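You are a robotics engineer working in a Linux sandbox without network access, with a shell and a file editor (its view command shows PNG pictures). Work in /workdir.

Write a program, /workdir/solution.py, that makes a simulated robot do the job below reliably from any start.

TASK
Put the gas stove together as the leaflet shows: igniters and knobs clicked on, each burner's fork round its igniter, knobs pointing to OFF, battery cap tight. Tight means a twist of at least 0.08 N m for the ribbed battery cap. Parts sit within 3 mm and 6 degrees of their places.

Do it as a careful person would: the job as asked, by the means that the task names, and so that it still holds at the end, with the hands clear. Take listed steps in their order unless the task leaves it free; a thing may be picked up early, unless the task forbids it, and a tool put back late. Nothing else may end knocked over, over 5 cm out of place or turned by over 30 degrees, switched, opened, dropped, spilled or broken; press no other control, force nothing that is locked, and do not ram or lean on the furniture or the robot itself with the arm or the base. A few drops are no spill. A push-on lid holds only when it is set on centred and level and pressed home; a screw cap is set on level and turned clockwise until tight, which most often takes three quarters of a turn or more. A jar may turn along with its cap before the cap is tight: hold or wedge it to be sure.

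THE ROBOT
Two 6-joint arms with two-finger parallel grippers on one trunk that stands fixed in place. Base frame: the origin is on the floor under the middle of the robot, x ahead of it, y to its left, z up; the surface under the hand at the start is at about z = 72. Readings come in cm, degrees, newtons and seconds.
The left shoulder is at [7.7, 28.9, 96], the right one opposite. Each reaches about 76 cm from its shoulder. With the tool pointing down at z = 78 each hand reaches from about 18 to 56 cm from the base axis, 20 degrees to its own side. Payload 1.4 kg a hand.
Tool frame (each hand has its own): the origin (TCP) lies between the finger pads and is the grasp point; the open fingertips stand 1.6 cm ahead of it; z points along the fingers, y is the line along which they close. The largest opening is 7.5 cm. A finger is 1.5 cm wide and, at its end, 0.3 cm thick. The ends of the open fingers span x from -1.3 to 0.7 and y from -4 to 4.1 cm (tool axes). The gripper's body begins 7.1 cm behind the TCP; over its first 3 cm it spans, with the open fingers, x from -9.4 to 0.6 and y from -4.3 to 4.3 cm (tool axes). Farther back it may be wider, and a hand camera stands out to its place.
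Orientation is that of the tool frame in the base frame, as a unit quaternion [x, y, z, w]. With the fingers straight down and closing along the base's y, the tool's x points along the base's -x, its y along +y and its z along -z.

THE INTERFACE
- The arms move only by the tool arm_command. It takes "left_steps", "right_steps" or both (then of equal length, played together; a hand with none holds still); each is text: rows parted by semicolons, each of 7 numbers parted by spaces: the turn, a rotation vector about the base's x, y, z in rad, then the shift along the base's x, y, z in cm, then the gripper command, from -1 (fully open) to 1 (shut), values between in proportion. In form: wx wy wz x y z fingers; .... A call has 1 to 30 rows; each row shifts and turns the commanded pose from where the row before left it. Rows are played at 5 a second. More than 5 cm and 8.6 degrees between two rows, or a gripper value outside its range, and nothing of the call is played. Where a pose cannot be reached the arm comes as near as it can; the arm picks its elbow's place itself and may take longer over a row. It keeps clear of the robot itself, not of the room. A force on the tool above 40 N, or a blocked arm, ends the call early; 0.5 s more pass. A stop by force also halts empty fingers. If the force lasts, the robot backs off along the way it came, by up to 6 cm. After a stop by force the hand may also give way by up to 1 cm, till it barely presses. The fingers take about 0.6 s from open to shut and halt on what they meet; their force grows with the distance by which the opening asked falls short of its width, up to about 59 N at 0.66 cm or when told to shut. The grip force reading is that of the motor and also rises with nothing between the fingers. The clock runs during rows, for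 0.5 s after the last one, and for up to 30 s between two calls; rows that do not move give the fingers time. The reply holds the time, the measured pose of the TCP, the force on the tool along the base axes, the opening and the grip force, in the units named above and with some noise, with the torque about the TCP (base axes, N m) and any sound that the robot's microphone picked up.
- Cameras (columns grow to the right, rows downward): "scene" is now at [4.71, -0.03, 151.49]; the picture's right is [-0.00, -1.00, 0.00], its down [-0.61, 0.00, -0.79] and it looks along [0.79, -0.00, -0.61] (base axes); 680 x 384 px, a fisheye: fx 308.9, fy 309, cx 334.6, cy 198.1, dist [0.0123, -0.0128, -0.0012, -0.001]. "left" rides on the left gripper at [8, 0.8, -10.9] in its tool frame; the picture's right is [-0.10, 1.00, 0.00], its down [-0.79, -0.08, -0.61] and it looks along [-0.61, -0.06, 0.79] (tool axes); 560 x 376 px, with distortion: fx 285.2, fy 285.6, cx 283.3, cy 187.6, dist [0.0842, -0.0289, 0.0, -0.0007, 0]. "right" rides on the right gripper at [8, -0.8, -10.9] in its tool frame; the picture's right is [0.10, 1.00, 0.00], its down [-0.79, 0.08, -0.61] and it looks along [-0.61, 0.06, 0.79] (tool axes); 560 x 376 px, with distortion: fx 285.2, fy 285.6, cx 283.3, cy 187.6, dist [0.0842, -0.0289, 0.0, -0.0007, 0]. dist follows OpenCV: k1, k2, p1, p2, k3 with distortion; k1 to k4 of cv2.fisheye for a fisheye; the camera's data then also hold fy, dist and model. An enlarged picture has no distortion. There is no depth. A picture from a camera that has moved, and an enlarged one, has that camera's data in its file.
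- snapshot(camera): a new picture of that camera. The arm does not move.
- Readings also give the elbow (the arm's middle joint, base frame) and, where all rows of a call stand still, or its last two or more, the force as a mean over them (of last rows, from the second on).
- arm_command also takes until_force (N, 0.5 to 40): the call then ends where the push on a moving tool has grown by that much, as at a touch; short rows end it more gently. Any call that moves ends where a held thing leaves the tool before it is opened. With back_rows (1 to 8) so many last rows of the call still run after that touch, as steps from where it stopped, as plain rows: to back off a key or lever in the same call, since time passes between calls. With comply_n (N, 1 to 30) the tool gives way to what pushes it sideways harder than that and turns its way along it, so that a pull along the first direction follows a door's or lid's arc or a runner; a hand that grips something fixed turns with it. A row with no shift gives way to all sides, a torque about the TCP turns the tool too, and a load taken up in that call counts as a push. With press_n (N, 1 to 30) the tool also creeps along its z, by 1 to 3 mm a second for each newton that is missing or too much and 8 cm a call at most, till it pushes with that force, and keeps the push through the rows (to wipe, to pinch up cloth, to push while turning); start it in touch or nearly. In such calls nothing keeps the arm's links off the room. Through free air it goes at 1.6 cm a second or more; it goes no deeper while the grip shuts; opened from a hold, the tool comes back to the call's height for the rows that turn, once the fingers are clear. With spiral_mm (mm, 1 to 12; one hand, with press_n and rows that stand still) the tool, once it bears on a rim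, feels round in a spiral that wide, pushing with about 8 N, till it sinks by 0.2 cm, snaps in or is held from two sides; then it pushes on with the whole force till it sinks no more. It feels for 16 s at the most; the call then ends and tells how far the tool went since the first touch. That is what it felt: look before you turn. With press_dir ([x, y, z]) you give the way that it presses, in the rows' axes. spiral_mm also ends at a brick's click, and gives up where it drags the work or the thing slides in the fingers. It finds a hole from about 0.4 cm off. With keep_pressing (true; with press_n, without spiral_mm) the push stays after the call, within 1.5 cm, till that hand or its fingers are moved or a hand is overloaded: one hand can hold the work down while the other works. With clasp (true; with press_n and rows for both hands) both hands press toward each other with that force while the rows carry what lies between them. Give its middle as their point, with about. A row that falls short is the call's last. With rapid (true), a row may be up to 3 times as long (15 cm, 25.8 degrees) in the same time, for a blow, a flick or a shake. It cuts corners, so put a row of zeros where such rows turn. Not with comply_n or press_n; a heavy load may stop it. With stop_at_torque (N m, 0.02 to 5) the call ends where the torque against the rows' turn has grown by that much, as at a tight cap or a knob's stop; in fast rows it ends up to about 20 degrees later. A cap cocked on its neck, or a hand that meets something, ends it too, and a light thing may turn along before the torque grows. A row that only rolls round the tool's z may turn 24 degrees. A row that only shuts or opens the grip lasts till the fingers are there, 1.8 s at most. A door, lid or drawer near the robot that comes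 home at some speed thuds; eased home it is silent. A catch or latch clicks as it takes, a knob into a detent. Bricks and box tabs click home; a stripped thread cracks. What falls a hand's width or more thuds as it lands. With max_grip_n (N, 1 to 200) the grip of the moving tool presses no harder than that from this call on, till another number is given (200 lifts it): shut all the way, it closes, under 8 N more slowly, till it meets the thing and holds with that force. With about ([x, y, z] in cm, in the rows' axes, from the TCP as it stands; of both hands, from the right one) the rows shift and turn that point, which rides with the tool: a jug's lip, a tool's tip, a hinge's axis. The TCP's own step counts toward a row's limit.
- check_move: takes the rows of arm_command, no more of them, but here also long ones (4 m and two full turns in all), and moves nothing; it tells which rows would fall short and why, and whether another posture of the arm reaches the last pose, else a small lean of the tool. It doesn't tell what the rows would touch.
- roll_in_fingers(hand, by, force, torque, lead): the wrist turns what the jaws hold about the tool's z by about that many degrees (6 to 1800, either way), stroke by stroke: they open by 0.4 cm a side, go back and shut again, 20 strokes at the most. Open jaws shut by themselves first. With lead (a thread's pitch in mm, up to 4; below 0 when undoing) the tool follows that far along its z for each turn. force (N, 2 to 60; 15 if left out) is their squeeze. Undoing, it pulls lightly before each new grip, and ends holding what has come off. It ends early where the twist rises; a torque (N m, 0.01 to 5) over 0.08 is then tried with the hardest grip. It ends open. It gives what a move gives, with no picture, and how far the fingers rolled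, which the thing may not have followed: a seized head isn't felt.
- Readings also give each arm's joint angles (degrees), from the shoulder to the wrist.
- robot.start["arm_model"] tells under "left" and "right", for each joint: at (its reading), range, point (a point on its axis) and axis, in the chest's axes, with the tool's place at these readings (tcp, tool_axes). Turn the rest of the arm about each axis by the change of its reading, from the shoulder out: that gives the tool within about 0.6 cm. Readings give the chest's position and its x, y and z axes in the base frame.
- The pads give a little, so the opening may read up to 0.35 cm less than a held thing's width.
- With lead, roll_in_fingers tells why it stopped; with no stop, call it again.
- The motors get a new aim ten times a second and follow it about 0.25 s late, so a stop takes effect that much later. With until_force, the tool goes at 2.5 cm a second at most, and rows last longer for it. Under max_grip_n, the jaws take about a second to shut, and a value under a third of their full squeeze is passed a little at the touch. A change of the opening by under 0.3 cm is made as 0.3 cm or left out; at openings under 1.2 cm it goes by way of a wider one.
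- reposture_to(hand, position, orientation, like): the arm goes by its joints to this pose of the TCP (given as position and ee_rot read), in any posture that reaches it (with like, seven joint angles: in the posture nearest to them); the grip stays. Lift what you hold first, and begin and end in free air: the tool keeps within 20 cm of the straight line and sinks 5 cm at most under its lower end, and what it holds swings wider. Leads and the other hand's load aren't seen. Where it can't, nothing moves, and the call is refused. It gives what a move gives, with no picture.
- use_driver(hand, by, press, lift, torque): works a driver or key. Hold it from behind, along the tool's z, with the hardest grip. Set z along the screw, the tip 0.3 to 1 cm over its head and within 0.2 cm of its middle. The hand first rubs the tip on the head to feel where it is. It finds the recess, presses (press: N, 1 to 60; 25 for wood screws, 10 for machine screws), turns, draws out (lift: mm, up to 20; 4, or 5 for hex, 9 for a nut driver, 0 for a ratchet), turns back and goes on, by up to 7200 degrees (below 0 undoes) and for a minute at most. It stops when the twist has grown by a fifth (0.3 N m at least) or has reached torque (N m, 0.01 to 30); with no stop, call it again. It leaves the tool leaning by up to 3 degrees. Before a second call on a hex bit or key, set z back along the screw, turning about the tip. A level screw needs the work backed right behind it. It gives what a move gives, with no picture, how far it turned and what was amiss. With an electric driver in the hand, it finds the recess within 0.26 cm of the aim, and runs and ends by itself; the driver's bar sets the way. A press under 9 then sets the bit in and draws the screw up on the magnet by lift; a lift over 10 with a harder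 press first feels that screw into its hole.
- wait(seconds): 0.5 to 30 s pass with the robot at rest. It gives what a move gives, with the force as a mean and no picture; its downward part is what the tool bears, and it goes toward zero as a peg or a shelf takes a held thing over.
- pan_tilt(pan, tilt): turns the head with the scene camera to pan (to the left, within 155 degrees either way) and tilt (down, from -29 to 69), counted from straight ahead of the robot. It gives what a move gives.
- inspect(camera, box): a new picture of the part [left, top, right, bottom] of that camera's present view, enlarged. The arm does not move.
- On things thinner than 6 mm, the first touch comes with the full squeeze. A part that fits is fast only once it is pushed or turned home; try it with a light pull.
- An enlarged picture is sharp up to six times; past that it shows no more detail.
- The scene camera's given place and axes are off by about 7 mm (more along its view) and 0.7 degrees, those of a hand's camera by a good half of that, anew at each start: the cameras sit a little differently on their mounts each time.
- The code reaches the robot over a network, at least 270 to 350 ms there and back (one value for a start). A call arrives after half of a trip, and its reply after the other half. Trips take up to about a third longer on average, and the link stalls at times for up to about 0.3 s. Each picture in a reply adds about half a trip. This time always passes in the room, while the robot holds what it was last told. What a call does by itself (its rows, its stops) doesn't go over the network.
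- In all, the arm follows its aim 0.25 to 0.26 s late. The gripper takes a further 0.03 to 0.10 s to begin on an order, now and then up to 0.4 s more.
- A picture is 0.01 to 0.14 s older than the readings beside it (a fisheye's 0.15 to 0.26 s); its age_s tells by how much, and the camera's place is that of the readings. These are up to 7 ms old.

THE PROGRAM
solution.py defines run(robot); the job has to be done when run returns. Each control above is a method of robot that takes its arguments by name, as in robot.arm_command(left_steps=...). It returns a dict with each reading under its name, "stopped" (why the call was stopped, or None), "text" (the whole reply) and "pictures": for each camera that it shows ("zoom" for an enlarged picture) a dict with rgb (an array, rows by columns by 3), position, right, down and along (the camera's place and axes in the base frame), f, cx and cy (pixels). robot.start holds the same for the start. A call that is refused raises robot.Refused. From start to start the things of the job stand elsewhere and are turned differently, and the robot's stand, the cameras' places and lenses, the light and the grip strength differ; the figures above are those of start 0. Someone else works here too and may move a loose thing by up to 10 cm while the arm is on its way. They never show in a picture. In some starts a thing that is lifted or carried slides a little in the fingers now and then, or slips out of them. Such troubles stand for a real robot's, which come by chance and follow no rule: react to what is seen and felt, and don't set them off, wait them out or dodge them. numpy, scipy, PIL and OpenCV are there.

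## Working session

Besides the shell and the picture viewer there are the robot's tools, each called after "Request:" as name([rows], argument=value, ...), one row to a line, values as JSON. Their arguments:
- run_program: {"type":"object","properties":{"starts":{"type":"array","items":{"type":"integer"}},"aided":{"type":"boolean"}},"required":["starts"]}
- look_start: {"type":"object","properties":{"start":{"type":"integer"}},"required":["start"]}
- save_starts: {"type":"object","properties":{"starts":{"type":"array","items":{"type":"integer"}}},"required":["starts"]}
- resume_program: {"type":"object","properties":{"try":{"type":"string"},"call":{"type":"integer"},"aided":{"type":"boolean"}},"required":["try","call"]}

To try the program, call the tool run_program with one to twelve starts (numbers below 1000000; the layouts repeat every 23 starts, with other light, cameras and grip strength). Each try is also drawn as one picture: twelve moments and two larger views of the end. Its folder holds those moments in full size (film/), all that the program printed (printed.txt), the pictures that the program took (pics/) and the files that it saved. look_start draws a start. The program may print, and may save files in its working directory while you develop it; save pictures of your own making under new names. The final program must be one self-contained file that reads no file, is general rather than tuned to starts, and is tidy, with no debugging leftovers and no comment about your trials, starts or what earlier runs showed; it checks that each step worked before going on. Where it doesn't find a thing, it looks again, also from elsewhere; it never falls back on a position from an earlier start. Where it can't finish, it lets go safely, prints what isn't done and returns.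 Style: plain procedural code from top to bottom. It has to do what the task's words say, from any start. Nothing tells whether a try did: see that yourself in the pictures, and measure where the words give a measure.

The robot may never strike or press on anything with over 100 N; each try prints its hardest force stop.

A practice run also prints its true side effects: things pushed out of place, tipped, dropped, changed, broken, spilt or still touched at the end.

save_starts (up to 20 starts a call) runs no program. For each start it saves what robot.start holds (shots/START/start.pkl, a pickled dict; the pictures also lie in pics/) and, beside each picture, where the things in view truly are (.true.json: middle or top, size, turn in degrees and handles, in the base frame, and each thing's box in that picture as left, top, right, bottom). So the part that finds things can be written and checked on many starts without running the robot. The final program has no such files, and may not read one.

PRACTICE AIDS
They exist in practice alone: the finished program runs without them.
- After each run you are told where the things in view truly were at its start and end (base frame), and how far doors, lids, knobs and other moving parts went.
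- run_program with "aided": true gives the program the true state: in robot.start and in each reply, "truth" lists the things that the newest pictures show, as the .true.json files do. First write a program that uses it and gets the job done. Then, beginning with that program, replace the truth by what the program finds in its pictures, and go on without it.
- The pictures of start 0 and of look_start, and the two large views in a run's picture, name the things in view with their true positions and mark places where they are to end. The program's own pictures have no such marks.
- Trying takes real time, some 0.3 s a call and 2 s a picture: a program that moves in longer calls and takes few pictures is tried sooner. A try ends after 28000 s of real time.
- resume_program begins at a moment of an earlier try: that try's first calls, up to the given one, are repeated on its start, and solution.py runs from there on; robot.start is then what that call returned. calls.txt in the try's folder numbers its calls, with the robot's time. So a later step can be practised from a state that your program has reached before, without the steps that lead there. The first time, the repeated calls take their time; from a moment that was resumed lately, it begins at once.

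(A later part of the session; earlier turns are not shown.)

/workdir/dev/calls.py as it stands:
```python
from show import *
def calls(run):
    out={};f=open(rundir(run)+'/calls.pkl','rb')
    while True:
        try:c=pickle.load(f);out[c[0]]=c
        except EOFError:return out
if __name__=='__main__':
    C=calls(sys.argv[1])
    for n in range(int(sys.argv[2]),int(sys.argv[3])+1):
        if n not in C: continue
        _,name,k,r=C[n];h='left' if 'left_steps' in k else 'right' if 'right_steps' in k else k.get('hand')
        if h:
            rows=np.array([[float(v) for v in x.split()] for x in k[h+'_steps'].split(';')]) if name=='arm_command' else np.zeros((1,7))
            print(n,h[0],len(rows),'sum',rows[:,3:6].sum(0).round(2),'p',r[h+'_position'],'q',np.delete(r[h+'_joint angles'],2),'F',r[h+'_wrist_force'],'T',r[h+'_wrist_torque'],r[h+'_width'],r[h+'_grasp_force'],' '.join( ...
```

```bash
cd /workdir && cat dev/harness.py dev/lib.py dev/dry.py dev/t22.py; tail -40 runs/022_start0/notes.txt; ls runs/022_start0 | head -30; ls
```

```text
import pickle, base64, time, sys
DEV = dict(n=0, log=[], level=LEVEL, t0=time.time(), shots=0)
def note(*items, level=1):
    text = ' '.join(np.array2string(np.round(a, 2), separator=',', max_line_width=999, suppress_small=True).replace(' ', '') if isinstance(a, np.ndarray)
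                    else '%.2f' % a if isinstance(a, (float, np.floating)) else str(a) for a in items)
    with open('notes.txt', 'a') as f: f.write('%d|%d %s\n' % (level, DEV['n'], text))
    if level <= DEV['level']: print(DEV['n'], text)
def keep(tag, picture, items):
    DEV['shots'] += 1
    with open('k%04d_%d.pkl' % (DEV['n'], DEV['shots']), 'wb') as f:
        pickle.dump(dict({k: v for k, v in picture.items() if k not in ('rgb', 'edges', 'colours', 'hidden')}, tag=tag, items=items, n=picture.get('n', DEV['n']),
                         hidden=cv2.imencode('.png', picture['hidden'])[1], image=cv2.imencode('.png', picture['raw'])[1]), f)
class Proxy:
    def __init__(self, robot): self.robot, self.start = robot, robot.start
    Refused = property(lambda self: self.robot.Refused)
    def __getattr__(self, name):
        def call(**k):
            r = getattr(self.robot, name)(**k); DEV['n'] += 1; DEV['last'] = r
            with open('calls.pkl', 'ab') as f: pickle.dump((DEV['n'], name, k, {a: b for a, b in r.items() if a != 'pictures'}), f)
            for line in r['text'].split('\n'):
                if any(w in line.lower() for w in ('sound', 'click', 'thud', 'crack', 'hear')): note('HEARD', line[:150])
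            return r
        return call
def checkpoint(job, label):
    state = dict(job, robot=None, arms={n: dict(a, robot=None) for n, a in job['arms'].items()}, n=DEV['n'])
    with open('state%04d.pkl' % DEV['n'], 'wb') as f: pickle.dump(state, f)
    note('== ', label, 't', round(time.time() - DEV['t0']), level=0)
def restore(robot):
    job = pickle.loads(base64.b64decode(RESUME)); job['robot'] = robot; DEV['n'] = job.pop('n')
    for a in job['arms'].values(): a['robot'] = robot
    if 'outline' not in job: job['outline'] = outline_of(job)
    return job
def report(arm, goal, tag, shot=False):
    T = tool_pose(arm) @ arm['held']['in_hand']; x = twist_of(T @ inverse(goal), goal[:3, 3]); R = turn(UP * -heading(arm, goal[:3, 3]))
    note('  ', tag, 'off', R @ x[3:], 'turn', R @ x[:3], 'F', arm['force'].round(), 'w', arm['width'], level=1)
    if shot and globals().get('SHOTS'):
        picture = picture_of(arm, arm['held']['kind'], T, 30); keep(tag, picture, [('stove', goal @ inverse(DEV['seat'])), (arm['held']['kind'], tool_pose(arm) @ arm['held']['in_hand'])])

def wanted_step(robot, number):
    only = globals().get('ONLY')
    if isinstance(only, dict): only = only.get(KEYS.get(round(robot.start['left_position'][1] + robot.start['right_position'][0], 2)))
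    return number not in globals().get('SKIP', ()) and (only is None or number in only)
import glob,pickle,json,sys,time
def load(*names):
    g={}
    for f in sorted(glob.glob('/workdir/src/[a-y]_*.py')):
        if not names or f.split('/')[-1][0] in names: exec(compile(open(f).read(),f,'exec'),g)
    return g
import cv2,numpy as np
from mont import mont
_L={}
def rlog(run):
    if run not in _L:
        d=glob.glob(f'/workdir/runs/{run:03d}_*' if isinstance(run,int) else f'/workdir/runs/{run}')[0];_L[run]=(d,pickle.load(open(d+'/log.pkl','rb')))
    return _L[run]
def rawpic(run,n):
    d,L=rlog(run);c=dict(L[n-1][3]['cam']);c['rgb']=cv2.imread(f'{d}/c{n:03d}.png')[...,::-1].copy();c['state']=L[n-1][3]['state'];c['which']=L[n-1][2]['camera'];return c
def overlay(g,pic,items,k=2,box=None,gam=.75):
    im=(255*(np.clip(pic['rgb'][...,::-1],0,255)/255.)**gam).astype('uint8').copy();allp=[]
    for it in items:
        P=g['visible_edges'](pic,it[0],it[1],it[2] if len(it)>2 else ())[0];u=g['project'](pic,P);allp.append(u[g['in_view'](pic,u)])
    u=np.vstack(allp) if allp else np.zeros((0,2));x0=y0=0
    if box and len(u):
        c=(u.min(0)+u.max(0))/2;s=int((u.max(0)-u.min(0)).max()*.6+8);x0,y0=int(c[0])-s,int(c[1])-s
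        im=cv2.copyMakeBorder(im,900,900,900,900,0)[y0+900:y0+900+2*s,x0+900:x0+900+2*s];k=box/(2*s)
    im=cv2.resize(im,None,fx=k,fy=k,interpolation=cv2.INTER_CUBIC)
    for a in u: cv2.circle(im,tuple(((a-(x0,y0)+.5)*k-.5).round().astype(int).tolist()),1,(255,0,255),-1)
    return im
def dimfit(g,maker,par,free,views,prior={},reaches=(5,4,3,2.5,2.5),sig=.15):
    """views: [pic,T,doubt,others]; joint fit of dims and poses"""
    ap,tw,pr,inv=g['apply'],g['twist'],g['project'],g['inverse'];par0=dict(par);T0=[v[1] for v in views];nf=len(free);x=np.zeros(nf+6*len(views));x[:nf]=[par[k] for k in free]
    ob=g['blocked'];orr=g['raster']
    def alled(sh,eye):
        g['blocked']=lambda s,p,e,sense=1:np.zeros(len(p),bool);r=g['edges'](sh,eye);g['blocked']=ob;return r
    for reach in reaches:
        pp={**par,**dict(zip(free,x))};sh=maker(**pp);g['raster']=lambda p:None;shs=[maker(**{**pp,f:pp[f]+1e-6}) for f in free];g['raster']=orr;Js=[];rs=[]
        for k,(pic,_,doubt,oth) in enumerate(views):
            piv=ap(T0[k],[0,0,sh['height']/2]);xs=x[nf+6*k:nf+6*k+6];T=tw(xs,piv)@T0[k];eye=ap(inv(T),pic['pose'][:3,3]);P,D=alled(sh,eye)
            V=ap(inv(T),g['visible_edges'](pic,sh,T,oth)[0]);vis=(np.abs(P[:,None]-V[None]).sum(2).min(1)<1e-6)
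            uv,nv=g['normals'](pic,ap(T,P),D@T[:3,:3].T);z=np.clip(pic['focus'][0]/600,1,1.6);off,ok=g['find_edges'](pic,uv,nv,reach*z);ok&=vis
            J=np.zeros((ok.sum(),len(x)))
            for j,s in enumerate(shs):
                P2=alled(s,eye)[0]
                if len(P2)==len(P): J[:,j]=((pr(pic,ap(T,P2))-uv)*nv).sum(1)[ok]/1e-6
            for j in range(6): J[:,nf+6*k+j]=((pr(pic,ap(tw(xs+1e-4*np.eye(6)[j],piv)@T0[k],P))-uv)*nv).sum(1)[ok]/1e-4
            Js.append(J/z);rs.append(-off[ok]/z)
        J=np.vstack(Js);r0=np.concatenate(rs);dx=np.zeros(len(x));W=np.zeros((len(x),len(x)));m=np.zeros(len(x))
        for j,f in enumerate(free): m[j],s=prior.get(f,(par0[f],sig));W[j,j]=1/s**2
        for k,v in enumerate(views): W[nf+6*k:nf+6*k+6,nf+6*k:nf+6*k+6]=np.linalg.inv(v[2])
        for it in range(5):
            r=r0+J@dx;w=1/(1+(r/(reach*.25))**2);A=J.T@(J*w[:,None])+W;dx-=np.linalg.solve(A,J.T@(w*r)+W@(x+dx-m))
        x+=dx
    par.update({f:float(v) for f,v in zip(free,x)});sd=np.sqrt(np.diag(np.linalg.inv(A)));sh=maker(**par)
    for k,v in enumerate(views): v[1]=tw(x[nf+6*k:nf+6*k+6],ap(T0[k],[0,0,sh['height']/2]))@T0[k]
    print('  rms',[round(float(np.median(np.abs(a))*1.48),2) if len(a) else None for a in rs][:14],' '.join('%s=%.3f(%.0f)'%(f,par[f],sd[j]*1000) for j,f in enumerate(free)))
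    return x[nf:].reshape(-1,6)
from lib import *
g=load();exec(open('/workdir/src/z_run.py').read(),g);globals().update({k:v for k,v in g.items() if not k.startswith('__')})
g['note']=lambda *a,level=0:0
L=pickle.load(open('layouts.pkl','rb'))
st=pickle.load(open('/workdir/runs/017_start0/state0039.pkl','rb'))
only=[int(a) for a in sys.argv[2].split(',')] if len(sys.argv)>2 else range(20)
for s in map(int,sys.argv[1].split(',')):
    S,th=L[s];job=dict(stove=S,things=list(th),seated=[],arms={n:dict(a,errors=a['errors']*0) for n,a in st['arms'].items()});out=[];t=time.time();job['outline']=outline_of(job)
    for n,(kind,side) in enumerate(steps()):
        seat=seat_of(kind,side);goal=S@seat;txt=f'{n}:'
        for at in range(5):
            c=[x for x in job['things'] if x['kind']==kind]
            if not c: txt+='none';break
            thing=min(c,key=lambda x:length(x['pose'][:3,3]-goal[:3,3]))
            if n not in only: job['things']=[x for x in job['things'] if x is not thing];break
            try: p=next_move(job,thing,goal,at<2)
            except Setback: txt+='X';break
            arm,G,end,x=p['arm'],p['grasp'],p['end'],p['thing'];a,b=backward(arm['side'],x['pose']@G)[0],backward(arm['side'],end@G)[0]
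            txt+=('' if x is thing else x['kind'][:3]+' ')+f"{arm['name'][0]}{180-lean_of(G):.0f}/{p['cost']:.0f}(s{a[4]-90:.0f}>s{b[4]-90:.0f})"
            job['things']=[y for y in job['things'] if y is not x]
            if not p['fetch']: break
            txt+='@%.0f,%.0f,%.0f>'%tuple((inverse(S)@end)[:3,3]);job['things'].append(dict(kind=x['kind'],pose=end))
        job['seated'].append((kind,seat))
        if n in only: out.append(txt)
    print(s,round(time.time()-t),' '.join(out),flush=True)
from calls import *
G_=load();globals().update({k:v for k,v in G_.items() if not k.startswith('__')})
for run,n,h in (('22_start7',108,'right'),('22_start3',117,'left'),('22_start7',165,'left')):
    C=calls(run);r=C[n-1][3];T=frame(r[h+'_position'],Rotation.from_quat(r[h+'_ee_rot']).as_matrix())
    rows=np.array([[float(v) for v in x.split()] for x in C[n][2][h+'_steps'].split(';')])
    side=1 if abs(lean_of(T@inverse(grasp('drip ring',None,0,0,1))))<20 else -1
    H=inverse(grasp('drip ring',None,0,0,side));print(run,n,side,C[n][3][h+'_width'])
    for k,x in enumerate(rows):
        T=frame(T[:3,3]+x[3:6],turn(np.degrees(x[:3]))@T[:3,:3]);P=apply(T@H,SHAPES['drip ring']['points']);low=P[P[:,2].argmin()]
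        if k%2==0: print('  ',k+1,'lean',round(lean_of(T@H)),'low',low.round(1),'torque y',round(float(np.cross((T@H)[:3,3]-apply(T,PAD),-UP*.6)@T[:3,1]),1))
1|408 STOP stopped in row 5 (left hand): the torque grew by the amount asked; the commanded pose is now the measured one
1|408 stroke 11 10 limit 0.20 lag [0.3,-0.03,82.69,-0.15,0.35,-0.15] [-0.02,-0.01,-0.13] [-1.5,1.1,0.1] 2.89
1|413 stove 0.92 [0.21,0.02,0.1,0.09,0.17,0.04] [0.34,0.68,0.79,0.23,0.28,0.19]
1|414 seated battery cap 0.75 [-0.34,-0.06,0.12,-0.,-0.03,0.04]
4|415 glide left 52.85 [0.5,1.45,-0.8,1.1,0.8,0.78] [0.03,-0.27,0.51,-0.19,-0.08,0.]
2|415 settled 0 off 0.11 dz 0.00 turn [0.05,-0.08,0.05]
1|418 STOP stopped in row 4 (left hand): the torque grew by the amount asked; the commanded pose is now the measured one
1|418 stroke 12 10 limit 0.30 lag [0.19,-0.14,85.27,-0.03,0.33,-0.02] [0.06,-0.02,-0.24] [-3.,2.2,1.1] 2.92
1|423 stove 0.95 [0.27,0.04,0.06,0.02,0.17,0.06] [0.35,0.67,0.84,0.21,0.3,0.19]
1|424 seated battery cap 0.56 [0.75,-1.48,-0.04,0.04,0.,0.04]
4|425 glide left 52.70 [0.5,1.45,-0.8,1.1,0.8,0.78] [0.14,-0.4,0.85,-0.2,0.17,-0.23]
3|426 pulse [0.,0.,0.,-0.57,0.,0.] [-0.12,0.,-0.19,0.12,-0.09,0.11]
3|427 pulse [0.,0.,0.,-0.5,-0.,0.] [-0.05,0.03,-0.05,-0.29,-0.,0.14]
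2|427 settled 2 off 0.08 dz -0.06 turn [-0.02,0.11,-0.07]
1|430 STOP stopped in row 11 (left hand): the torque grew by the amount asked; the commanded pose is now the measured one
1|430 stroke 13 10 limit 0.40 lag [-0.14,0.47,58.17,0.04,0.05,-0.04] [0.02,-0.05,-0.23] [0.7,-0.4,1.] 2.92
1|435 stove 0.94 [0.11,0.02,-0.03,0.01,-0.05,0.05] [0.46,0.66,0.78,0.26,0.19,0.22]
1|436 seated battery cap 0.55 [0.05,-1.58,0.05,0.02,-0.01,0.04]
4|437 glide left 52.78 [0.5,1.45,-0.8,1.1,0.8,0.78] [0.04,-0.04,0.17,0.18,-0.11,-0.42]
3|438 pulse [0.,-0.,0.,-0.37,0.,0.] [-0.1,-0.32,0.53,-0.5,0.01,0.34]
2|438 settled 1 off 0.12 dz 0.01 turn [0.05,-0.07,0.05]
4|441 glide left 52.81 [-0.5,1.45,-0.8,1.1,-0.8,-0.78] [0.04,0.29,-0.3,0.45,0.01,1.8]
1|441 stroke 14 10 limit 0.40 lag [0.03,1.13,1.6,-0.29,-0.01,-0.14] [0.04,-0.02,0.37] [-8.9,2.1,0.8] 2.89
1|444 stove 0.97 [-0.33,0.07,0.08,-0.04,-0.27,0.07] [0.88,0.9,0.56,0.27,0.24,0.34]
1|445 seated battery cap 0.74 [0.89,0.14,-0.07,-0.03,0.05,0.05]
4|446 glide left 52.73 [0.5,1.45,-0.8,1.1,0.8,0.78] [-0.09,-0.55,1.05,-0.43,-0.22,-0.35]
3|447 pulse [0.,0.,0.,-0.51,-0.,0.] [-0.1,-0.04,0.26,-0.46,-0.08,0.12]
2|447 settled 1 off 0.14 dz 0.08 turn [0.31,0.04,0.1]
4|450 glide left 52.81 [-0.5,1.45,-0.8,1.1,-0.8,-0.78] [0.,-0.16,0.77,-0.51,-0.09,1.77]
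1|450 stroke 15 10 limit 0.40 lag [-0.2,0.86,1.57,-0.28,-0.01,-0.2] [0.09,0.03,0.34] [-8.,1.1,1.2] 2.89
1|453 stove 0.95 [-0.31,0.09,0.09,-0.03,-0.26,0.08] [0.86,0.89,0.56,0.27,0.24,0.34]
1|454 seated battery cap 0.73 [0.98,0.32,-0.25,-0.03,0.06,0.04]
4|455 glide left 52.78 [0.5,1.45,-0.8,1.1,0.8,0.78] [0.08,-0.21,0.22,0.27,0.02,-0.03]
3|456 pulse [0.,0.,0.,-0.47,0.,0.] [-0.15,-0.05,0.08,-0.3,-0.13,-0.06]
2|456 settled 1 off 0.11 dz -0.08 turn [-0.,-0.16,0.05]
4|461 glide left 52.28 [-0.07,-1.45,-0.8,1.1,-0.03,-0.11] [-0.02,0.62,0.53,0.14,0.08,-0.06]
1|462 stove 0.95 [0.23,-0.06,0.04,-0.04,0.16,0.18] [0.4,0.63,0.72,0.18,0.25,0.18]
1|463 seated battery cap 0.75 [0.61,0.34,0.08,-0.02,-0.01,0.05]
0|463 ==  end t 1968
4|464 glide left 22.50 [-0.5,0.,0.,0.,0.,0.] [-0.34,-0.87,0.58,0.66,0.52,0.68]
calls.pkl
calls.txt
film
film.png
k0013_1.pkl
k0013_2.pkl
k0013_3.pkl
k0015_4.pkl
k0017_5.pkl
k0019_6.pkl
k0021_7.pkl
k0023_8.pkl
k0025_9.pkl
k0028_10.pkl
k0030_11.pkl
k0032_12.pkl
k0034_13.pkl
k0036_14.pkl
k0038_15.pkl
k0041_16.pkl
k0043_17.pkl
k0048_18.pkl
k0049_19.pkl
k0054_20.pkl
k0056_21.pkl
k0057_22.pkl
k0059_23.pkl
k0063_24.pkl
k0064_25.pkl
k0067_26.pkl
dev
pics
runs
shots
solution.py
src
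start0
```

View /workdir/start0/pics/000_scene.png

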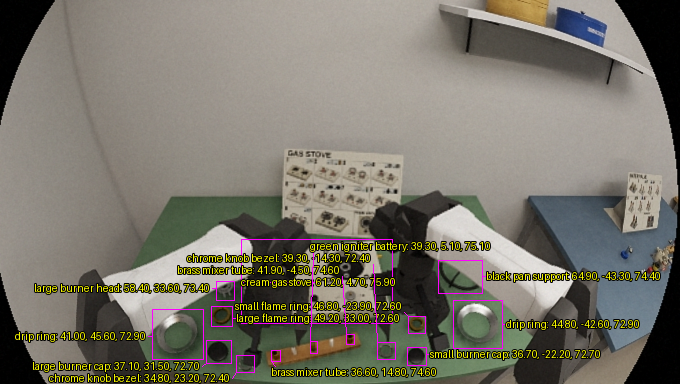

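```bash
cd /workdir && ls runs/022_start0 | grep -v '^k0' ; cat runs/022_start0/printed.txt | tail -30; grep -v '^[34]|' runs/022_start0/notes.txt | sed -n 20,140p
```

```text
calls.pkl
calls.txt
film
film.png
notes.txt
pics
printed.txt
solution.py
state0038.pkl
state0064.pkl
state0078.pkl
state0222.pkl
state0247.pkl
state0302.pkl
state0463.pkl
38 ==  14 battery 0 t 199
64 ==  16 knob 1 t 303
78 ==  fetched t 364
Setback: the knob does not click
147 SETBACK the knob does not click
Setback: the knob does not click
199 SETBACK the knob does not click
222 ==  17 battery cap 0 t 870
Setback: stopped in row 5 (right hand): the force on the tool passed its limit at 40 N (the readings are from after the stop); the commanded pose is now the measured one
229 SETBACK stopped in row 5 (right hand): the force on the tool passed its limit at 40 N (the readings are from after the stop); the commanded pose is now the measured one
247 ==  fetched t 945
302 ==  before screw t 1147
463 ==  end t 1968
2|13 sighting large flame ring 1.39 [49.68,33.41,72.01] -7.29 False
2|13 sighting small burner head 1.26 [39.06,-13.63,72.] 12.44 False
2|13 sighting large burner cap 1.22 [36.68,-21.56,71.97] 4.65 False
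2|13 sighting small burner head 1.22 [34.58,23.04,72.] 68.51 False
2|13 sighting small burner cap 1.19 [70.32,36.12,72.03] -10.29 False
2|13 sighting small burner cap 1.17 [78.61,-31.59,71.99] 5.69 False
2|13 sighting small burner cap 1.16 [68.7,-28.8,71.99] -4.38 False
2|13 sighting small burner head 1.15 [39.08,-13.62,72.] 27.27 False
2|13 sighting small burner cap 1.15 [70.34,36.17,72.03] -7.94 False
2|13 sighting small burner head 1.15 [34.61,23.03,72.] 77.27 False
2|13 sighting small burner cap 1.14 [37.28,-21.75,72.01] 0.92 False
2|13 sighting large burner head 1.13 [58.2,-27.22,72.] -71.77 False
2|13 sighting bezel 0.97 [59.17,-28.35,71.99] -4.05 False
2|13 sighting small burner head 0.96 [86.59,16.91,72.01] -12.24 False
2|13 sighting large burner head 0.92 [86.21,16.22,71.99] -18.84 False
2|13 sighting large burner cap 0.91 [77.83,-33.34,71.98] -0.12 False
2|13 sighting small burner head 0.90 [59.07,33.77,72.] -68.87 False
2|13 sighting small burner cap 0.90 [37.97,31.3,72.04] 4.40 False
2|13 sighting large burner cap 0.81 [70.06,37.71,71.99] -4.54 False
2|13 sighting large burner head 0.81 [82.42,-19.73,71.99] -162.77 False
2|13 sighting small burner cap 0.80 [37.92,31.36,72.06] -5.17 False
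2|13 sighting small burner head 0.77 [105.56,-55.95,71.99] 12.36 False
2|13 sighting large burner head 0.76 [106.34,49.47,71.95] -4.39 False
2|13 sighting large burner cap 0.75 [70.4,35.3,71.99] -2.19 False
2|13 sighting large burner head 0.69 [106.41,-56.39,71.97] -3.13 False
2|13 sighting large burner head 0.65 [106.27,54.14,71.98] -179.09 False
2|13 sighting large burner head 0.64 [82.93,-18.74,72.] -155.58 False
2|13 sighting small burner head 0.64 [105.1,70.67,71.99] 18.49 False
2|13 sighting large burner cap 0.62 [68.67,-27.59,71.94] 0.40 False
2|13 sighting battery cap 1.91 [77.94,-31.99,72.01] -2.48 True
2|13 sighting knob 1.78 [70.25,36.65,72.] -121.03 True
2|13 sighting knob 1.74 [70.27,36.64,72.] -120.35 False
2|13 sighting knob 1.70 [68.5,-29.07,72.01] -67.13 True
2|13 sighting battery cap 1.16 [68.4,-28.67,71.97] 5.33 False
2|13 sighting battery cap 1.10 [70.01,36.28,71.99] 4.80 False
2|13 sighting battery cap 0.99 [70.03,36.26,71.99] 2.99 False
2|13 sighting knob 0.39 [78.43,-32.,71.99] -11.40 False
1|13 lost []
1|15 calibrate 0.97 [0.52,1.73,-0.38,-0.08,-0.24,-0.34]
1|17 calibrate 0.93 [0.04,-0.13,0.34,0.19,0.08,0.16]
1|19 calibrate 0.94 [-0.36,0.13,-0.56,-0.34,-0.49,-0.04]
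1|21 calibrate 0.93 [-0.05,-0.01,0.01,0.,-0.,-0.04]
1|23 calibrate 0.91 [0.35,0.16,-0.1,0.15,0.01,-0.28]
1|25 calibrate 0.93 [-0.,0.12,0.03,0.03,0.06,0.06]
1|25 errors [0.05,-1.09,-0.1,0.34,0.3,0.65,-0.11,-0.01,0.91,-1.2,-0.11,0.49,0.06,-0.26,-0.03,0.06,0.01,-0.05,0.69,0.07,0.67]
1|28 calibrate 0.98 [2.68,-2.59,-1.06,-0.32,0.52,0.22]
1|30 calibrate 0.95 [0.13,-0.2,-0.5,0.19,-0.17,0.15]
1|32 calibrate 0.97 [0.42,0.26,0.22,-0.33,0.35,-0.07]
1|34 calibrate 0.97 [-0.05,-0.07,-0.02,0.04,-0.02,-0.01]
1|36 calibrate 0.95 [-0.36,-0.11,0.02,0.11,-0.07,-0.17]
1|38 calibrate 0.94 [0.06,0.02,-0.06,0.14,-0.08,0.05]
1|38 errors [-0.53,-0.72,0.55,1.85,0.33,0.13,-0.01,0.07,0.61,3.33,0.28,-0.74,0.02,0.05,-0.01,0.06,-0.,-0.04,0.38,-0.04,0.91]
0|38 ==  14 battery 0 t 199
1|38 plan battery False 20.27 left 20.00
1|41 thing battery 0.81 [-0.1,-0.09,-0.4,0.45,-0.87,-0.06] 0.54
1|43 thing battery 0.88 [0.05,-0.03,-1.63,-0.07,-0.06,-0.] 0.54
2|43 settled 0 off 0.10 dz 0.20 turn [0.04,0.29,-1.51]
1|43 down [0.13,-0.06,1.51,0.01,0.02,-0.2] [-1.,-0.9,1.6]
1|45 gripped 1.29 [0.61,-0.19,1.41,-0.22,0.02,-0.23] gap -0.29
1|48 held 0.85 [0.2,0.23,-0.08,0.01,-0.01,0.03]
1|48 held 0.91 [0.02,3.53,-0.03,-0.22,-0.03,0.27]
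1|49 stove 0.96 [0.07,0.07,0.03,-0.01,-0.05,-0.02] [0.51,0.68,0.61,0.18,0.19,0.23]
2|53 settled 3 off 0.06 dz -0.10 turn [-0.19,-0.4,0.08]
1|53    aimed off [0.19,-0.05,4.45] turn [-0.02,-0.33,-0.08] F [-2.,2.,-1.] w 1.29
1|56 stove 0.94 [0.11,0.09,-0.08,-0.04,-0.13,-0.03] [0.47,0.61,0.54,0.17,0.14,0.19]
1|56    entered off [-0.03,0.01,2.99] turn [0.03,0.79,-0.07] F [-0.,-0.,2.] w 1.29
1|58    lowered off [-0.06,-0.04,0.79] turn [0.06,0.73,-0.13] F [-4.,2.,5.] w 1.29
1|63 stove 0.93 [-0.,-0.09,-0.08,0.02,-0.15,0.14] [0.46,0.59,0.56,0.17,0.14,0.2]
1|64 seated battery 0.77 [0.29,0.37,0.04,-0.05,0.03,0.]
0|64 ==  16 knob 1 t 303
1|64 plan knob True 47.73 right 30.00
1|67 thing knob 0.87 [-0.07,-0.1,-2.76,0.46,-0.26,0.03] 0.05
1|69 thing knob 0.72 [-0.17,-0.,0.28,0.02,-0.08,0.07] 0.12
2|69 settled 0 off 0.17 dz 0.06 turn [-0.03,-0.17,0.35]
1|70 down [0.06,0.15,-0.17,0.09,0.29,0.06] [4.6,0.9,6.2]
1|72 gripped 3.37 [-0.04,-0.16,-0.18,0.03,-0.24,-0.02] gap -0.07
0|78 ==  fetched t 364
1|78 plan knob False 29.91 right 20.00
1|80 thing knob 0.80 [-0.21,-0.13,-3.69,0.09,0.1,-0.02] 6.18
1|82 thing knob 0.76 [-0.03,-0.1,0.11,-0.03,0.25,-0.05] 6.13
2|82 settled 0 off 0.18 dz 0.21 turn [0.03,-0.34,0.15]
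1|83 down [0.17,0.11,-0.23,0.1,-0.21,0.14] [-4.8,-1.8,3.9]
1|85 gripped 1.02 [0.22,-0.11,-0.19,0.15,0.19,-0.05] gap 0.23
1|88 held 0.95 [-0.02,0.6,0.19,0.26,-0.01,-0.03]
1|88 held 0.96 [-0.02,0.71,0.27,0.09,0.01,0.24]
1|89 stove 0.95 [-0.14,-0.35,0.04,0.04,0.08,-0.04] [0.35,0.61,0.49,0.21,0.15,0.17]
2|100 settled 9 off 0.31 dz 0.09 turn [0.37,-0.77,-0.37]
1|100    aimed off [-0.16,0.04,1.31] turn [-0.,0.19,0.37] F [-3.,-2.,-0.] w 0.99
1|103 stove 0.97 [-0.17,-0.22,0.01,0.11,-0.,-0.16] [0.35,0.61,0.51,0.2,0.14,0.16]
1|103    entered off [-0.39,0.12,0.55] turn [-0.07,1.03,0.34] F [1.,0.,7.] w 0.99
2|116 settled 9 off 0.54 dz -0.15 turn [0.82,-1.32,-0.33]
1|116    aimed off [-0.33,0.03,1.54] turn [-0.09,0.73,0.33] F [-2.,-1.,-1.] w 0.99
1|119 stove 0.95 [-0.17,-0.17,-0.08,0.14,-0.11,-0.18] [0.36,0.61,0.51,0.2,0.14,0.16]
1|119    entered off [-0.55,0.15,0.71] turn [-0.14,1.5,0.37] F [-5.,-2.,6.] w 0.99
2|129 settled 7 off 0.05 dz -0.35 turn [0.81,0.04,-0.11]
1|129    aimed off [0.5,-0.03,1.75] turn [-0.71,-0.68,0.11] F [-4.,-2.,-1.] w 0.99
1|132 stove 0.94 [-0.21,-0.11,-0.04,0.11,-0.06,-0.2] [0.34,0.58,0.49,0.19,0.14,0.15]
1|132    entered off [0.45,-0.02,1.53] turn [-0.75,-0.39,0.17] F [-9.,-4.,7.] w 0.99
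1|134    lowered off [0.56,0.02,1.53] turn [-0.68,-0.91,0.21] F [3.,3.,14.] w 0.99
1|136    pushed 16 off [0.5,0.02,1.76] turn [-0.73,-1.01,0.22] F [-4.,-1.,0.] w 0.99
1|138    pushed 20 off [0.51,-0.,1.97] turn [-0.82,-1.22,0.11] F [-10.,-5.,-1.] w 0.99
1|140    pushed 24 off [0.31,0.,1.74] turn [-0.84,-0.7,0.17] F [-1.,-0.,3.] w 0.99
1|142    pushed 28 off [0.32,-0.02,1.71] turn [-0.83,-0.69,0.17] F [-2.,-2.,2.] w 0.99
1|144 STOP stopped in row 8 (right hand): the arm was blocked; the commanded pose is now the measured one
1|144    pushed 32 off [0.29,0.04,1.45] turn [-0.86,-0.44,0.27] F [-2.,-2.,5.] w 0.99
1|146 STOP stopped in row 7 (right hand): the arm was blocked; the commanded pose is now the measured one
1|146    pushed 36 off [0.26,0.06,1.31] turn [-0.81,-0.07,0.24] F [-6.,-4.,3.] w 0.99
0|147 SETBACK the knob does not click
1|154 held 0.95 [-0.19,0.41,0.16,0.18,-0.01,0.03]
1|154 held 0.96 [-0.18,0.42,0.2,-0.16,0.04,0.53]
1|155 stove 0.97 [0.04,-0.44,-0.3,0.29,-0.19,0.19] [0.35,0.59,0.53,0.22,0.15,0.16]
2|162 settled 6 off 0.02 dz -0.18 turn [1.,-0.01,0.14]
1|162    aimed off [0.23,0.,1.58] turn [-0.86,-0.36,-0.14] F [-4.,-2.,-1.] w 0.99
1|165 stove 0.94 [-0.16,-0.18,-0.02,0.13,-0.03,-0.17] [0.35,0.58,0.5,0.2,0.14,0.15]
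1|165    entered off [0.16,-0.14,1.32] turn [-0.8,-0.13,-0.36] F [-0.,-0.,8.] w 0.99
2|169 settled 1 off 0.04 dz 0.12 turn [0.15,-0.41,0.11]
1|169    aimed off [0.1,0.,1.28] turn [0.07,-0.09,-0.11] F [-4.,-2.,-1.] w 0.99
1|172 stove 0.94 [-0.15,-0.12,-0.13,0.16,-0.1,-0.16] [0.35,0.58,0.5,0.2,0.14,0.15]
1|172    entered off [0.07,0.06,1.06] turn [0.06,0.05,-0.02] F [-7.,-3.,5.] w 0.99
2|181 settled 6 off 0.03 dz 0.19 turn [-0.,-0.07,-0.02]
1|181    aimed off [0.31,0.03,1.21] turn [0.04,-0.38,0.02] F [2.,2.,-0.] w 0.99
```

```bash
cd /workdir && grep -v '^[34]|' runs/022_start3/notes.txt | sed -n 18,150p
```

```text
2|13 sighting small burner head 1.62 [60.13,-28.27,72.] -89.36 True
2|13 sighting bezel 1.60 [34.48,-14.87,72.] 2.34 True
2|13 sighting bezel 1.52 [34.48,-14.87,72.] -0.13 False
2|13 sighting small burner cap 1.35 [77.87,-34.72,71.99] 10.28 False
2|13 sighting small burner cap 1.29 [68.99,-23.56,71.96] 6.60 False
2|13 sighting small burner head 1.26 [36.78,22.21,72.] 88.73 False
2|13 sighting small burner cap 1.25 [68.99,-23.59,71.99] 1.25 False
2|13 sighting small burner head 1.23 [33.8,-14.58,72.] -26.62 False
2|13 sighting small burner head 1.20 [36.79,22.18,72.] 78.74 False
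2|13 sighting small burner cap 1.18 [72.05,36.91,72.01] -3.55 False
2|13 sighting small burner cap 1.18 [34.74,-22.3,72.01] 0.43 False
2|13 sighting large burner cap 1.15 [34.34,-22.05,71.95] -0.26 False
2|13 sighting small burner cap 1.13 [72.07,36.73,72.] -5.00 False
2|13 sighting large burner head 1.12 [60.36,-27.76,72.] -80.70 False
2|13 sighting bezel 1.10 [61.27,-28.84,72.] 5.50 False
2|13 sighting small burner head 1.04 [33.74,-14.57,72.] 9.09 False
2|13 sighting small burner head 0.96 [104.35,60.41,71.89] 12.66 False
2|13 sighting large burner cap 0.87 [68.53,-22.5,71.98] 3.49 False
2|13 sighting large burner cap 0.85 [72.14,35.94,71.96] 0.35 False
2|13 sighting small burner head 0.84 [82.39,-23.93,72.] -147.27 False
2|13 sighting large burner cap 0.83 [68.49,-22.51,71.96] -12.46 False
2|13 sighting large burner cap 0.80 [77.15,-36.25,72.] -8.58 False
2|13 sighting small burner head 0.80 [58.29,31.4,72.] -78.95 False
2|13 sighting small burner head 0.77 [82.41,-23.93,72.] -146.97 False
2|13 sighting large burner cap 0.71 [72.23,35.98,71.97] 5.10 False
2|13 sighting small burner cap 0.70 [38.23,36.43,72.06] -8.06 False
2|13 sighting large burner head 0.68 [104.98,53.03,71.99] -175.39 False
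2|13 sighting large burner head 0.61 [82.78,-22.55,71.99] 135.95 False
2|13 sighting large burner head 0.61 [106.38,48.54,72.] -154.32 False
2|13 sighting large burner head 0.58 [82.72,-22.52,71.99] -140.23 False
2|13 sighting large burner head 0.56 [78.83,12.89,72.] 70.61 False
2|13 sighting large burner head 0.54 [80.35,-5.72,71.99] 62.86 False
2|13 sighting battery cap 1.90 [77.37,-34.87,71.98] 2.30 True
2|13 sighting knob 1.82 [68.91,-23.86,72.01] -36.89 True
2|13 sighting knob 1.79 [68.92,-23.85,72.01] -37.10 False
2|13 sighting knob 1.79 [71.92,37.18,72.03] -120.58 True
2|13 sighting knob 1.61 [71.91,37.14,71.99] -145.45 False
2|13 sighting battery cap 1.14 [71.73,36.83,72.] -0.35 False
2|13 sighting battery cap 1.13 [68.58,-23.44,71.99] 15.62 False
2|13 sighting battery cap 1.13 [68.57,-23.45,71.99] 1.68 False
2|13 sighting battery cap 1.06 [71.78,36.87,71.97] 0.92 False
2|13 sighting knob 0.79 [77.66,-35.1,71.99] 120.43 False
1|13 lost []
1|15 calibrate 0.97 [-3.04,-3.26,-2.81,1.03,-0.32,0.05]
1|17 calibrate 0.96 [0.29,-0.49,-0.18,0.18,0.35,0.12]
1|19 calibrate 0.96 [-0.4,0.19,-0.24,-0.27,-0.35,-0.09]
1|21 calibrate 0.95 [-0.12,-0.15,0.03,-0.01,-0.01,0.01]
1|23 calibrate 0.94 [0.34,0.08,-0.02,0.12,0.04,-0.12]
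1|25 calibrate 0.96 [0.04,-0.06,-0.02,0.12,0.07,0.1]
1|25 errors [-0.03,-0.58,-0.13,0.99,-0.87,0.37,0.06,0.01,0.87,4.09,2.26,2.55,-0.08,0.06,-0.08,0.05,0.01,-0.04,0.65,-0.23,0.63]
1|28 calibrate 0.92 [3.12,-0.82,0.25,0.84,0.69,0.06]
1|30 calibrate 0.92 [-0.16,-0.32,0.37,0.09,-0.25,0.15]
1|32 calibrate 0.96 [0.38,0.1,0.31,-0.18,0.35,-0.02]
1|34 calibrate 0.97 [0.06,0.1,-0.03,-0.09,0.03,0.03]
1|36 calibrate 0.85 [-0.22,0.08,0.07,0.07,0.08,-0.14]
1|38 calibrate 0.91 [-0.04,0.04,0.25,-0.02,0.02,0.06]
1|38 errors [0.18,-0.74,0.22,0.33,0.52,0.4,0.11,0.09,0.63,2.54,2.1,0.28,0.18,0.02,-0.01,0.03,0.01,-0.02,0.62,0.08,0.45]
0|38 ==  0 igniter -1 t 200
1|38 plan igniter False 16.24 left 15.00
1|41 thing igniter 0.95 [0.02,-0.16,0.69,0.05,0.75,-0.02] 0.97
1|43 thing igniter 0.95 [0.04,-0.08,-0.13,-0.03,0.02,-0.12] 0.85
2|44 settled 1 off 0.12 dz 0.11 turn [0.18,-0.74,-0.19]
1|44 down [-0.09,0.88,0.19,-0.16,0.05,-0.1] [-1.6,0.4,1.1]
1|46 gripped 0.92 [-0.4,-0.31,0.3,0.03,0.04,0.04] gap 0.05
1|49 held 0.91 [0.28,0.12,-0.07,-0.11,-0.,-0.07]
1|49 held 0.59 [5.94,1.37,-1.57,0.11,-0.19,-0.31]
1|50 stove 0.97 [0.07,-0.01,0.04,0.3,-0.19,-0.02] [0.32,0.56,0.36,0.15,0.09,0.13]
2|59 settled 8 off 0.03 dz -0.03 turn [0.29,0.12,-0.01]
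1|59    aimed off [0.19,0.01,1.6] turn [-0.23,-0.88,0.01] F [-0.,-0.,0.] w 0.92
1|62 stove 0.92 [0.03,0.12,0.12,0.29,0.01,-0.14] [0.28,0.6,0.35,0.15,0.07,0.13]
1|62    entered off [-0.05,0.01,0.13] turn [0.34,0.1,0.01] F [-4.,2.,3.] w 0.92
1|64 HEARD heard: snap
1|64    pushed 16 off [0.03,0.1,0.19] turn [0.35,-0.17,0.1] F [-0.,0.,1.] w 0.91
1|69 stove 0.96 [0.04,-0.15,0.23,0.42,0.07,0.25] [0.33,0.56,0.37,0.15,0.09,0.13]
1|70 seated igniter 0.93 [0.21,-0.02,0.,-0.02,-0.,0.05]
0|70 ==  2 mixer tube -1 t 326
1|70 plan mixer tube False 28.02 left 25.00
1|72 thing mixer tube 0.94 [0.1,0.18,-5.16,-0.04,0.66,-0.06] 0.53
1|74 thing mixer tube 0.85 [0.12,0.28,2.22,0.1,0.09,-0.12] 0.41
2|75 settled 1 off 0.17 dz -0.00 turn [0.24,0.27,2.14]
1|75 down [-0.24,-0.27,-2.14,-0.13,-0.08,-0.] [0.,0.,0.8]
1|77 gripped 1.69 [-1.01,0.34,-1.9,-0.01,0.15,0.2] gap 0.18
1|80 held 0.98 [-0.26,0.53,0.12,-0.06,-0.02,-0.07]
1|80 held 0.98 [-0.29,0.55,0.08,-0.02,-0.02,-0.13]
1|81 stove 0.95 [0.08,-0.04,-0.02,0.22,-0.1,0.01] [0.35,0.67,0.45,0.16,0.08,0.12]
2|86 settled 4 off 0.01 dz -0.09 turn [0.22,-0.2,0.09]
1|86    aimed off [0.22,-0.01,2.64] turn [-0.27,-0.57,-0.09] F [-5.,2.,-2.] w 1.69
1|89 stove 0.88 [0.1,0.1,0.02,0.22,-0.07,-0.08] [0.35,0.6,0.47,0.16,0.07,0.11]
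1|89    entered off [0.06,-0.,1.08] turn [0.05,0.2,-0.14] F [1.,1.,2.] w 1.69
1|91    lowered off [0.05,-0.02,-0.12] turn [0.1,0.07,-0.16] F [-5.,2.,5.] w 1.69
1|96 stove 0.95 [0.,-0.16,0.06,0.29,-0.03,0.27] [0.34,0.66,0.45,0.16,0.08,0.12]
1|97 seated mixer tube 0.89 [-1.21,0.64,-0.02,-0.02,-0.03,-0.03]
0|97 ==  4 drip ring -1 t 430
1|97 plan drip ring False 40.72 left 52.00
1|99 thing drip ring 0.71 [-0.26,-0.51,4.64,0.95,-0.28,0.22] 0.20
1|101 thing drip ring 0.93 [0.09,0.17,-2.65,-0.07,-0.18,0.39] 0.59
2|103 settled 2 off 0.16 dz -0.03 turn [1.13,0.94,-3.69]
2|113 settled 9 off 0.18 dz -0.67 turn [3.41,1.89,-2.8]
1|113 down [-2.74,-2.4,3.01,0.1,0.17,0.58] [2.2,4.4,1.]
1|115 gripped 0.79 [-3.75,2.92,1.43,0.22,0.03,0.1] gap 0.63
1|118 held 0.32 [-2.1,-1.62,1.19,-0.18,-0.2,-0.]
1|118 held 0.34 [-2.52,-4.92,2.07,-0.26,-0.26,-0.16]
1|119 stove 0.91 [0.,0.46,0.04,-0.04,0.35,-0.19] [0.98,0.91,0.83,0.25,0.15,0.23]
2|130 settled 9 off 0.40 dz -1.28 turn [-1.23,1.37,-0.1]
1|130    aimed off [0.65,-0.29,2.98] turn [2.03,-2.89,0.17] F [0.,-0.,-0.] w 0.70
1|133 stove 0.85 [0.3,0.83,-0.12,-0.14,0.27,-0.35] [1.11,0.9,1.04,0.4,0.13,0.27]
1|133    entered off [0.92,-0.34,2.63] turn [2.15,-4.,0.3] F [-4.,1.,7.] w 0.72
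2|146 settled 9 off 0.09 dz -0.52 turn [-0.23,1.08,-0.07]
1|146    aimed off [0.38,-0.02,2.22] turn [0.73,-2.13,0.07] F [0.,-0.,0.] w 0.72
1|149 stove 0.77 [0.21,0.75,-0.34,-0.14,0.14,-0.31] [1.96,1.29,1.7,0.62,0.13,0.37]
1|149    entered off [0.26,0.04,1.1] turn [1.03,-1.62,0.36] F [-2.,2.,5.] w 0.72
2|162 settled 9 off 0.06 dz -0.40 turn [0.5,0.74,0.45]
1|162    aimed off [0.53,0.05,2.1] turn [-0.08,-1.89,-0.45] F [-0.,0.,-0.] w 0.70
1|165 stove 0.82 [0.21,0.78,-0.39,-0.18,0.12,-0.31] [1.94,1.24,1.67,0.65,0.12,0.4]
1|165    entered off [0.45,0.17,1.03] turn [0.28,-1.33,-0.02] F [-3.,1.,6.] w 0.70
1|170 stove 0.79 [-0.02,0.39,-0.25,0.05,0.3,0.01] [1.24,1.15,1.01,0.7,0.15,0.46]
1|171 seated drip ring 0.45 [-4.06,1.36,-0.02,-0.09,-0.08,-0.7]
0|171 ==  6 large burner head -1 t 724
1|171 plan large burner head False 28.50 left 25.00
1|173 thing large burner head 0.22 [-0.04,0.05,112.71,0.39,2.38,-0.01] -0.02
0|173 SETBACK the large burner head is not where it was
1|184 scene 0.94 [-0.49,0.05,-0.02,0.04,0.02,0.23]
2|184 sighting large burner head 0.87 [104.96,59.33,71.92] 0.38 True
2|184 sighting large burner head 0.77 [104.92,63.64,71.9] 1.41 True
2|184 sighting large burner head 0.74 [104.86,68.49,71.92] 3.63 True
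2|184 sighting large burner head 0.64 [77.67,6.13,72.] -163.15 True
2|184 sighting large burner head 0.52 [82.69,-22.4,71.99] -141.28 True
2|184 sighting large burner head 0.51 [82.73,-22.47,71.99] -140.55 True
2|184 sighting large burner head 0.47 [78.69,11.7,72.02] -4.56 True
2|184 sighting large burner head 0.42 [88.79,-65.65,72.01] 122.64 True
2|184 sighting large burner head 0.41 [82.66,-65.77,72.] 125.37 True
1|184 lost ['large burner head']
2|186 sighting large burner head 0.83 [81.93,-23.66,71.99] -146.28 True
```

```bash
cd /workdir && awk -F'[| ]' '$2>=86 && $2<=135' runs/022_start0/notes.txt; cd dev && python calls.py 22_start0 86 103 | cut -c1-220
```

```text
4|86 glide right 50.19 [-0.06,-1.45,-0.8,1.1,-0.03,-0.09] [-0.12,0.83,-0.12,0.84,0.07,0.08]
4|87 glide right 54.27 [0.5,1.45,0.8,-1.1,0.09,0.78] [0.22,0.33,0.32,-0.31,-0.12,0.23]
1|88 held 0.95 [-0.02,0.6,0.19,0.26,-0.01,-0.03]
1|88 held 0.96 [-0.02,0.71,0.27,0.09,0.01,0.24]
1|89 stove 0.95 [-0.14,-0.35,0.04,0.04,0.08,-0.04] [0.35,0.61,0.49,0.21,0.15,0.17]
4|90 glide right 54.54 [-0.24,1.05,0.8,-1.1,0.8,-0.78] [-0.12,0.05,0.2,0.03,-0.07,-0.24]
3|91 pulse [0.,-0.,0.,-0.63,-0.33,0.] [-0.01,-0.09,0.04,-0.,-0.1,0.01]
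3|92 pulse [0.,-0.,0.,-0.66,-0.25,0.] [-0.03,-0.14,0.29,-0.21,-0.11,-0.01]
3|93 pulse [0.,-0.,0.,-0.7,-0.23,0.] [0.06,0.05,-0.12,0.07,-0.,-0.06]
3|94 pulse [0.,-0.,0.,-0.67,-0.,0.] [0.09,0.04,-0.12,0.13,0.14,0.07]
3|95 pulse [0.,-0.,0.,-0.7,0.,0.] [-0.02,-0.03,0.08,-0.05,-0.01,-0.02]
3|96 pulse [0.,-0.,0.,-0.72,-0.,0.] [-0.02,0.01,-0.02,0.01,-0.01,-0.01]
3|97 pulse [0.,-0.,0.,-0.71,-0.,0.] [0.05,0.01,-0.02,0.01,0.02,0.05]
3|98 pulse [0.,-0.,0.,-0.7,0.,0.] [-0.02,0.01,-0.04,0.03,-0.01,-0.01]
3|99 pulse [0.,-0.,0.,-0.7,0.,0.] [0.05,0.01,-0.02,0.01,-0.,-0.07]
3|100 pulse [0.,-0.,0.,-0.7,0.16,0.] [0.01,-0.15,0.3,-0.25,0.05,-0.01]
2|100 settled 9 off 0.31 dz 0.09 turn [0.37,-0.77,-0.37]
1|100    aimed off [-0.16,0.04,1.31] turn [-0.,0.19,0.37] F [-3.,-2.,-0.] w 0.99
1|103 stove 0.97 [-0.17,-0.22,0.01,0.11,-0.,-0.16] [0.35,0.61,0.51,0.2,0.14,0.16]
1|103    entered off [-0.39,0.12,0.55] turn [-0.07,1.03,0.34] F [1.,0.,7.] w 0.99
4|105 glide right 54.22 [-0.03,-1.45,-0.8,1.1,-0.02,-0.05] [-0.08,0.04,0.47,-0.27,0.01,-0.04]
4|106 glide right 54.56 [-0.19,1.45,-0.15,-1.1,0.,0.53] [-0.01,-0.23,0.15,0.59,0.11,-0.05]
3|107 pulse [0.,0.,0.,-1.12,-0.16,0.] [-0.,0.01,-0.3,0.28,-0.3,-0.18]
3|108 pulse [0.,0.35,0.,-1.16,0.,0.] [-0.,-0.06,0.17,-0.06,0.1,-0.02]
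3|109 pulse [0.,0.33,0.,-1.24,-0.,0.] [0.05,0.05,-0.1,0.05,0.02,0.05]
3|110 pulse [0.,0.33,0.,-1.21,0.,0.] [-0.01,-0.02,0.03,-0.02,-0.,-0.01]
3|111 pulse [0.,0.33,0.,-1.22,0.,0.] [-0.01,0.16,-0.28,0.22,-0.05,0.01]
3|112 pulse [0.,0.31,0.,-1.21,0.,0.] [0.02,0.01,0.01,-0.01,0.01,0.02]
3|113 pulse [0.,0.29,0.,-1.2,0.18,0.] [0.03,0.03,-0.04,0.06,0.11,0.01]
3|114 pulse [0.,0.29,0.,-1.23,0.15,0.] [0.04,-0.05,0.11,-0.07,-0.01,-0.08]
3|115 pulse [0.,0.28,0.,-1.26,0.24,0.] [-0.02,0.04,-0.09,0.05,-0.01,-0.02]
3|116 pulse [0.,0.29,0.,-1.24,0.19,0.] [-0.03,-0.02,0.06,-0.04,-0.01,-0.03]
2|116 settled 9 off 0.54 dz -0.15 turn [0.82,-1.32,-0.33]
1|116    aimed off [-0.33,0.03,1.54] turn [-0.09,0.73,0.33] F [-2.,-1.,-1.] w 0.99
1|119 stove 0.95 [-0.17,-0.17,-0.08,0.14,-0.11,-0.18] [0.36,0.61,0.51,0.2,0.14,0.16]
1|119    entered off [-0.55,0.15,0.71] turn [-0.14,1.5,0.37] F [-5.,-2.,6.] w 0.99
4|121 glide right 54.15 [-0.03,-1.45,-0.8,1.1,-0.01,-0.05] [-0.11,0.03,-0.27,0.73,-0.02,0.05]
4|122 glide right 55.40 [-0.19,1.45,0.8,-1.1,-0.03,0.35] [0.1,0.02,-0.55,-0.21,0.08,-0.13]
3|123 pulse [0.,0.26,0.,0.28,0.18,0.] [0.06,-0.16,0.1,0.06,0.,-0.06]
3|124 pulse [0.,0.38,0.,0.13,0.34,0.] [0.04,0.01,-0.02,0.01,0.29,0.1]
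3|125 pulse [0.,0.38,0.,0.14,0.2,0.] [0.07,0.04,-0.11,0.06,0.,-0.05]
3|126 pulse [0.,0.39,0.,0.16,0.38,0.] [0.,-0.02,0.09,-0.02,0.1,-0.02]
3|127 pulse [0.,0.36,0.,0.11,0.27,0.] [-0.,-0.04,-0.05,0.24,0.05,-0.]
3|128 pulse [0.,0.43,0.,-0.09,0.21,0.] [0.01,0.03,0.06,-0.23,0.23,0.07]
3|129 pulse [0.,0.37,0.,0.1,0.,0.] [-0.06,-0.02,0.07,-0.05,-0.02,-0.05]
2|129 settled 7 off 0.05 dz -0.35 turn [0.81,0.04,-0.11]
1|129    aimed off [0.5,-0.03,1.75] turn [-0.71,-0.68,0.11] F [-4.,-2.,-1.] w 0.99
1|132 stove 0.94 [-0.21,-0.11,-0.04,0.11,-0.06,-0.2] [0.34,0.58,0.49,0.19,0.14,0.15]
1|132    entered off [0.45,-0.02,1.53] turn [-0.75,-0.39,0.17] F [-9.,-4.,7.] w 0.99
4|134 glide right 55.38 [0.04,1.45,0.8,-1.1,0.02,0.06] [-0.01,-1.16,-1.2,1.82,-0.07,-0.03]
1|134    lowered off [0.56,0.02,1.53] turn [-0.68,-0.91,0.21] F [3.,3.,14.] w 0.99
86 r 6 sum [1.27 0.37 6.76] p [52.1, -10.16, 83.68] q [23.6 46.3 72.5 40.4 96.8 22.9] F [0.5, 0.3, -4.2] T [0.01, -0.03, -0.02] 1.02 43.1 
87 r 10 sum [ 0.6   6.2  -2.86] p [53.52, -3.79, 84.27] q [29.1 56.4 52.9 49.  96.8 24.5] F [0.7, -0.3, 1.1] T [0.0, 0.06, 0.04] 1.02 42.6 
90 r 3 sum [ 0.79 -0.76 -0.69] p [53.95, -4.01, 83.5] q [28.8 56.5 54.5 46.4 97.3 23.7] F [2.8, 2.0, 1.4] T [0.06, 0.09, -0.04] 0.99 42.4 
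91 r 3 sum [-0.14  0.38  1.11] p [53.94, -3.99, 83.56] q [28.8 56.4 54.6 46.4 97.2 23.7] F [3.4, 3.0, 1.6] T [-0.02, 0.03, -0.02] 0.99 42.0 
92 r 3 sum [-0.01  0.02  0.06] p [53.92, -4.0, 83.55] q [28.8 56.4 54.7 46.4 97.1 23.7] F [-3.6, -1.8, -0.5] T [0.01, -0.01, -0.03] 0.99 42.2 
93 r 3 sum [-0.02 -0.01 -0.01] p [53.91, -3.95, 83.56] q [28.9 56.4 54.6 46.4 97.1 23.7] F [0.7, 0.7, -0.1] T [0.04, 0.0, -0.01] 0.99 42.2 
94 r 3 sum [-0.01  0.05  0.01] p [53.88, -3.91, 83.57] q [28.9 56.4 54.6 46.4 97.2 23.7] F [0.4, 0.7, 0.4] T [0.0, -0.04, 0.0] 0.99 42.2 
95 r 3 sum [-0.03  0.04  0.01] p [53.88, -3.93, 83.56] q [28.9 56.4 54.7 46.4 97.2 23.7] F [-0.9, -0.7, 0.8] T [0.01, -0.03, 0.0] 0.99 42.4 
96 r 3 sum [ 0.   -0.02 -0.01] p [53.89, -3.94, 83.56] q [28.9 56.4 54.7 46.4 97.2 23.7] F [-0.8, -0.2, 0.3] T [0.0, 0.0, 0.0] 0.99 41.7 
97 r 3 sum [ 0.01 -0.01  0.  ] p [53.87, -3.9, 83.56] q [28.9 56.4 54.7 46.4 97.2 23.7] F [-2.2, -1.2, -0.2] T [0.01, -0.03, 0.04] 0.99 41.8 
98 r 3 sum [-0.02  0.04  0.  ] p [53.88, -3.91, 83.57] q [28.9 56.4 54.7 46.4 97.2 23.7] F [-0.4, -1.2, 0.1] T [0.07, -0.01, 0.04] 0.99 41.9 
99 r 3 sum [ 0.01 -0.01  0.01] p [53.86, -3.87, 83.57] q [29.  56.4 54.7 46.4 97.2 23.7] F [-0.9, -1.6, 0.4] T [0.02, -0.03, -0.02] 0.99 42.0 
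100 r 3 sum [-0.02  0.04 -0.  ] p [53.86, -3.88, 83.57] q [29.  56.4 54.7 46.4 97.3 23.7] F [-2.9, -1.7, -0.5] T [0.03, -0.04, 0.0] 0.99 42.5 
102 r 4 sum [-1.15 -0.62 -3.46] p [53.73, -3.95, 82.69] q [29.  57.4 54.6 46.3 97.2 23.7] F [1.2, 0.4, 7.0] T [0.0, 0.17, 0.01] 0.99 41.8 
```

```bash
cd /workdir/dev && python show.py 22_start0 4 340 88 100 103 116 119 129 132 134 154 162 165 169 && echo ok
```

```text
ok
```

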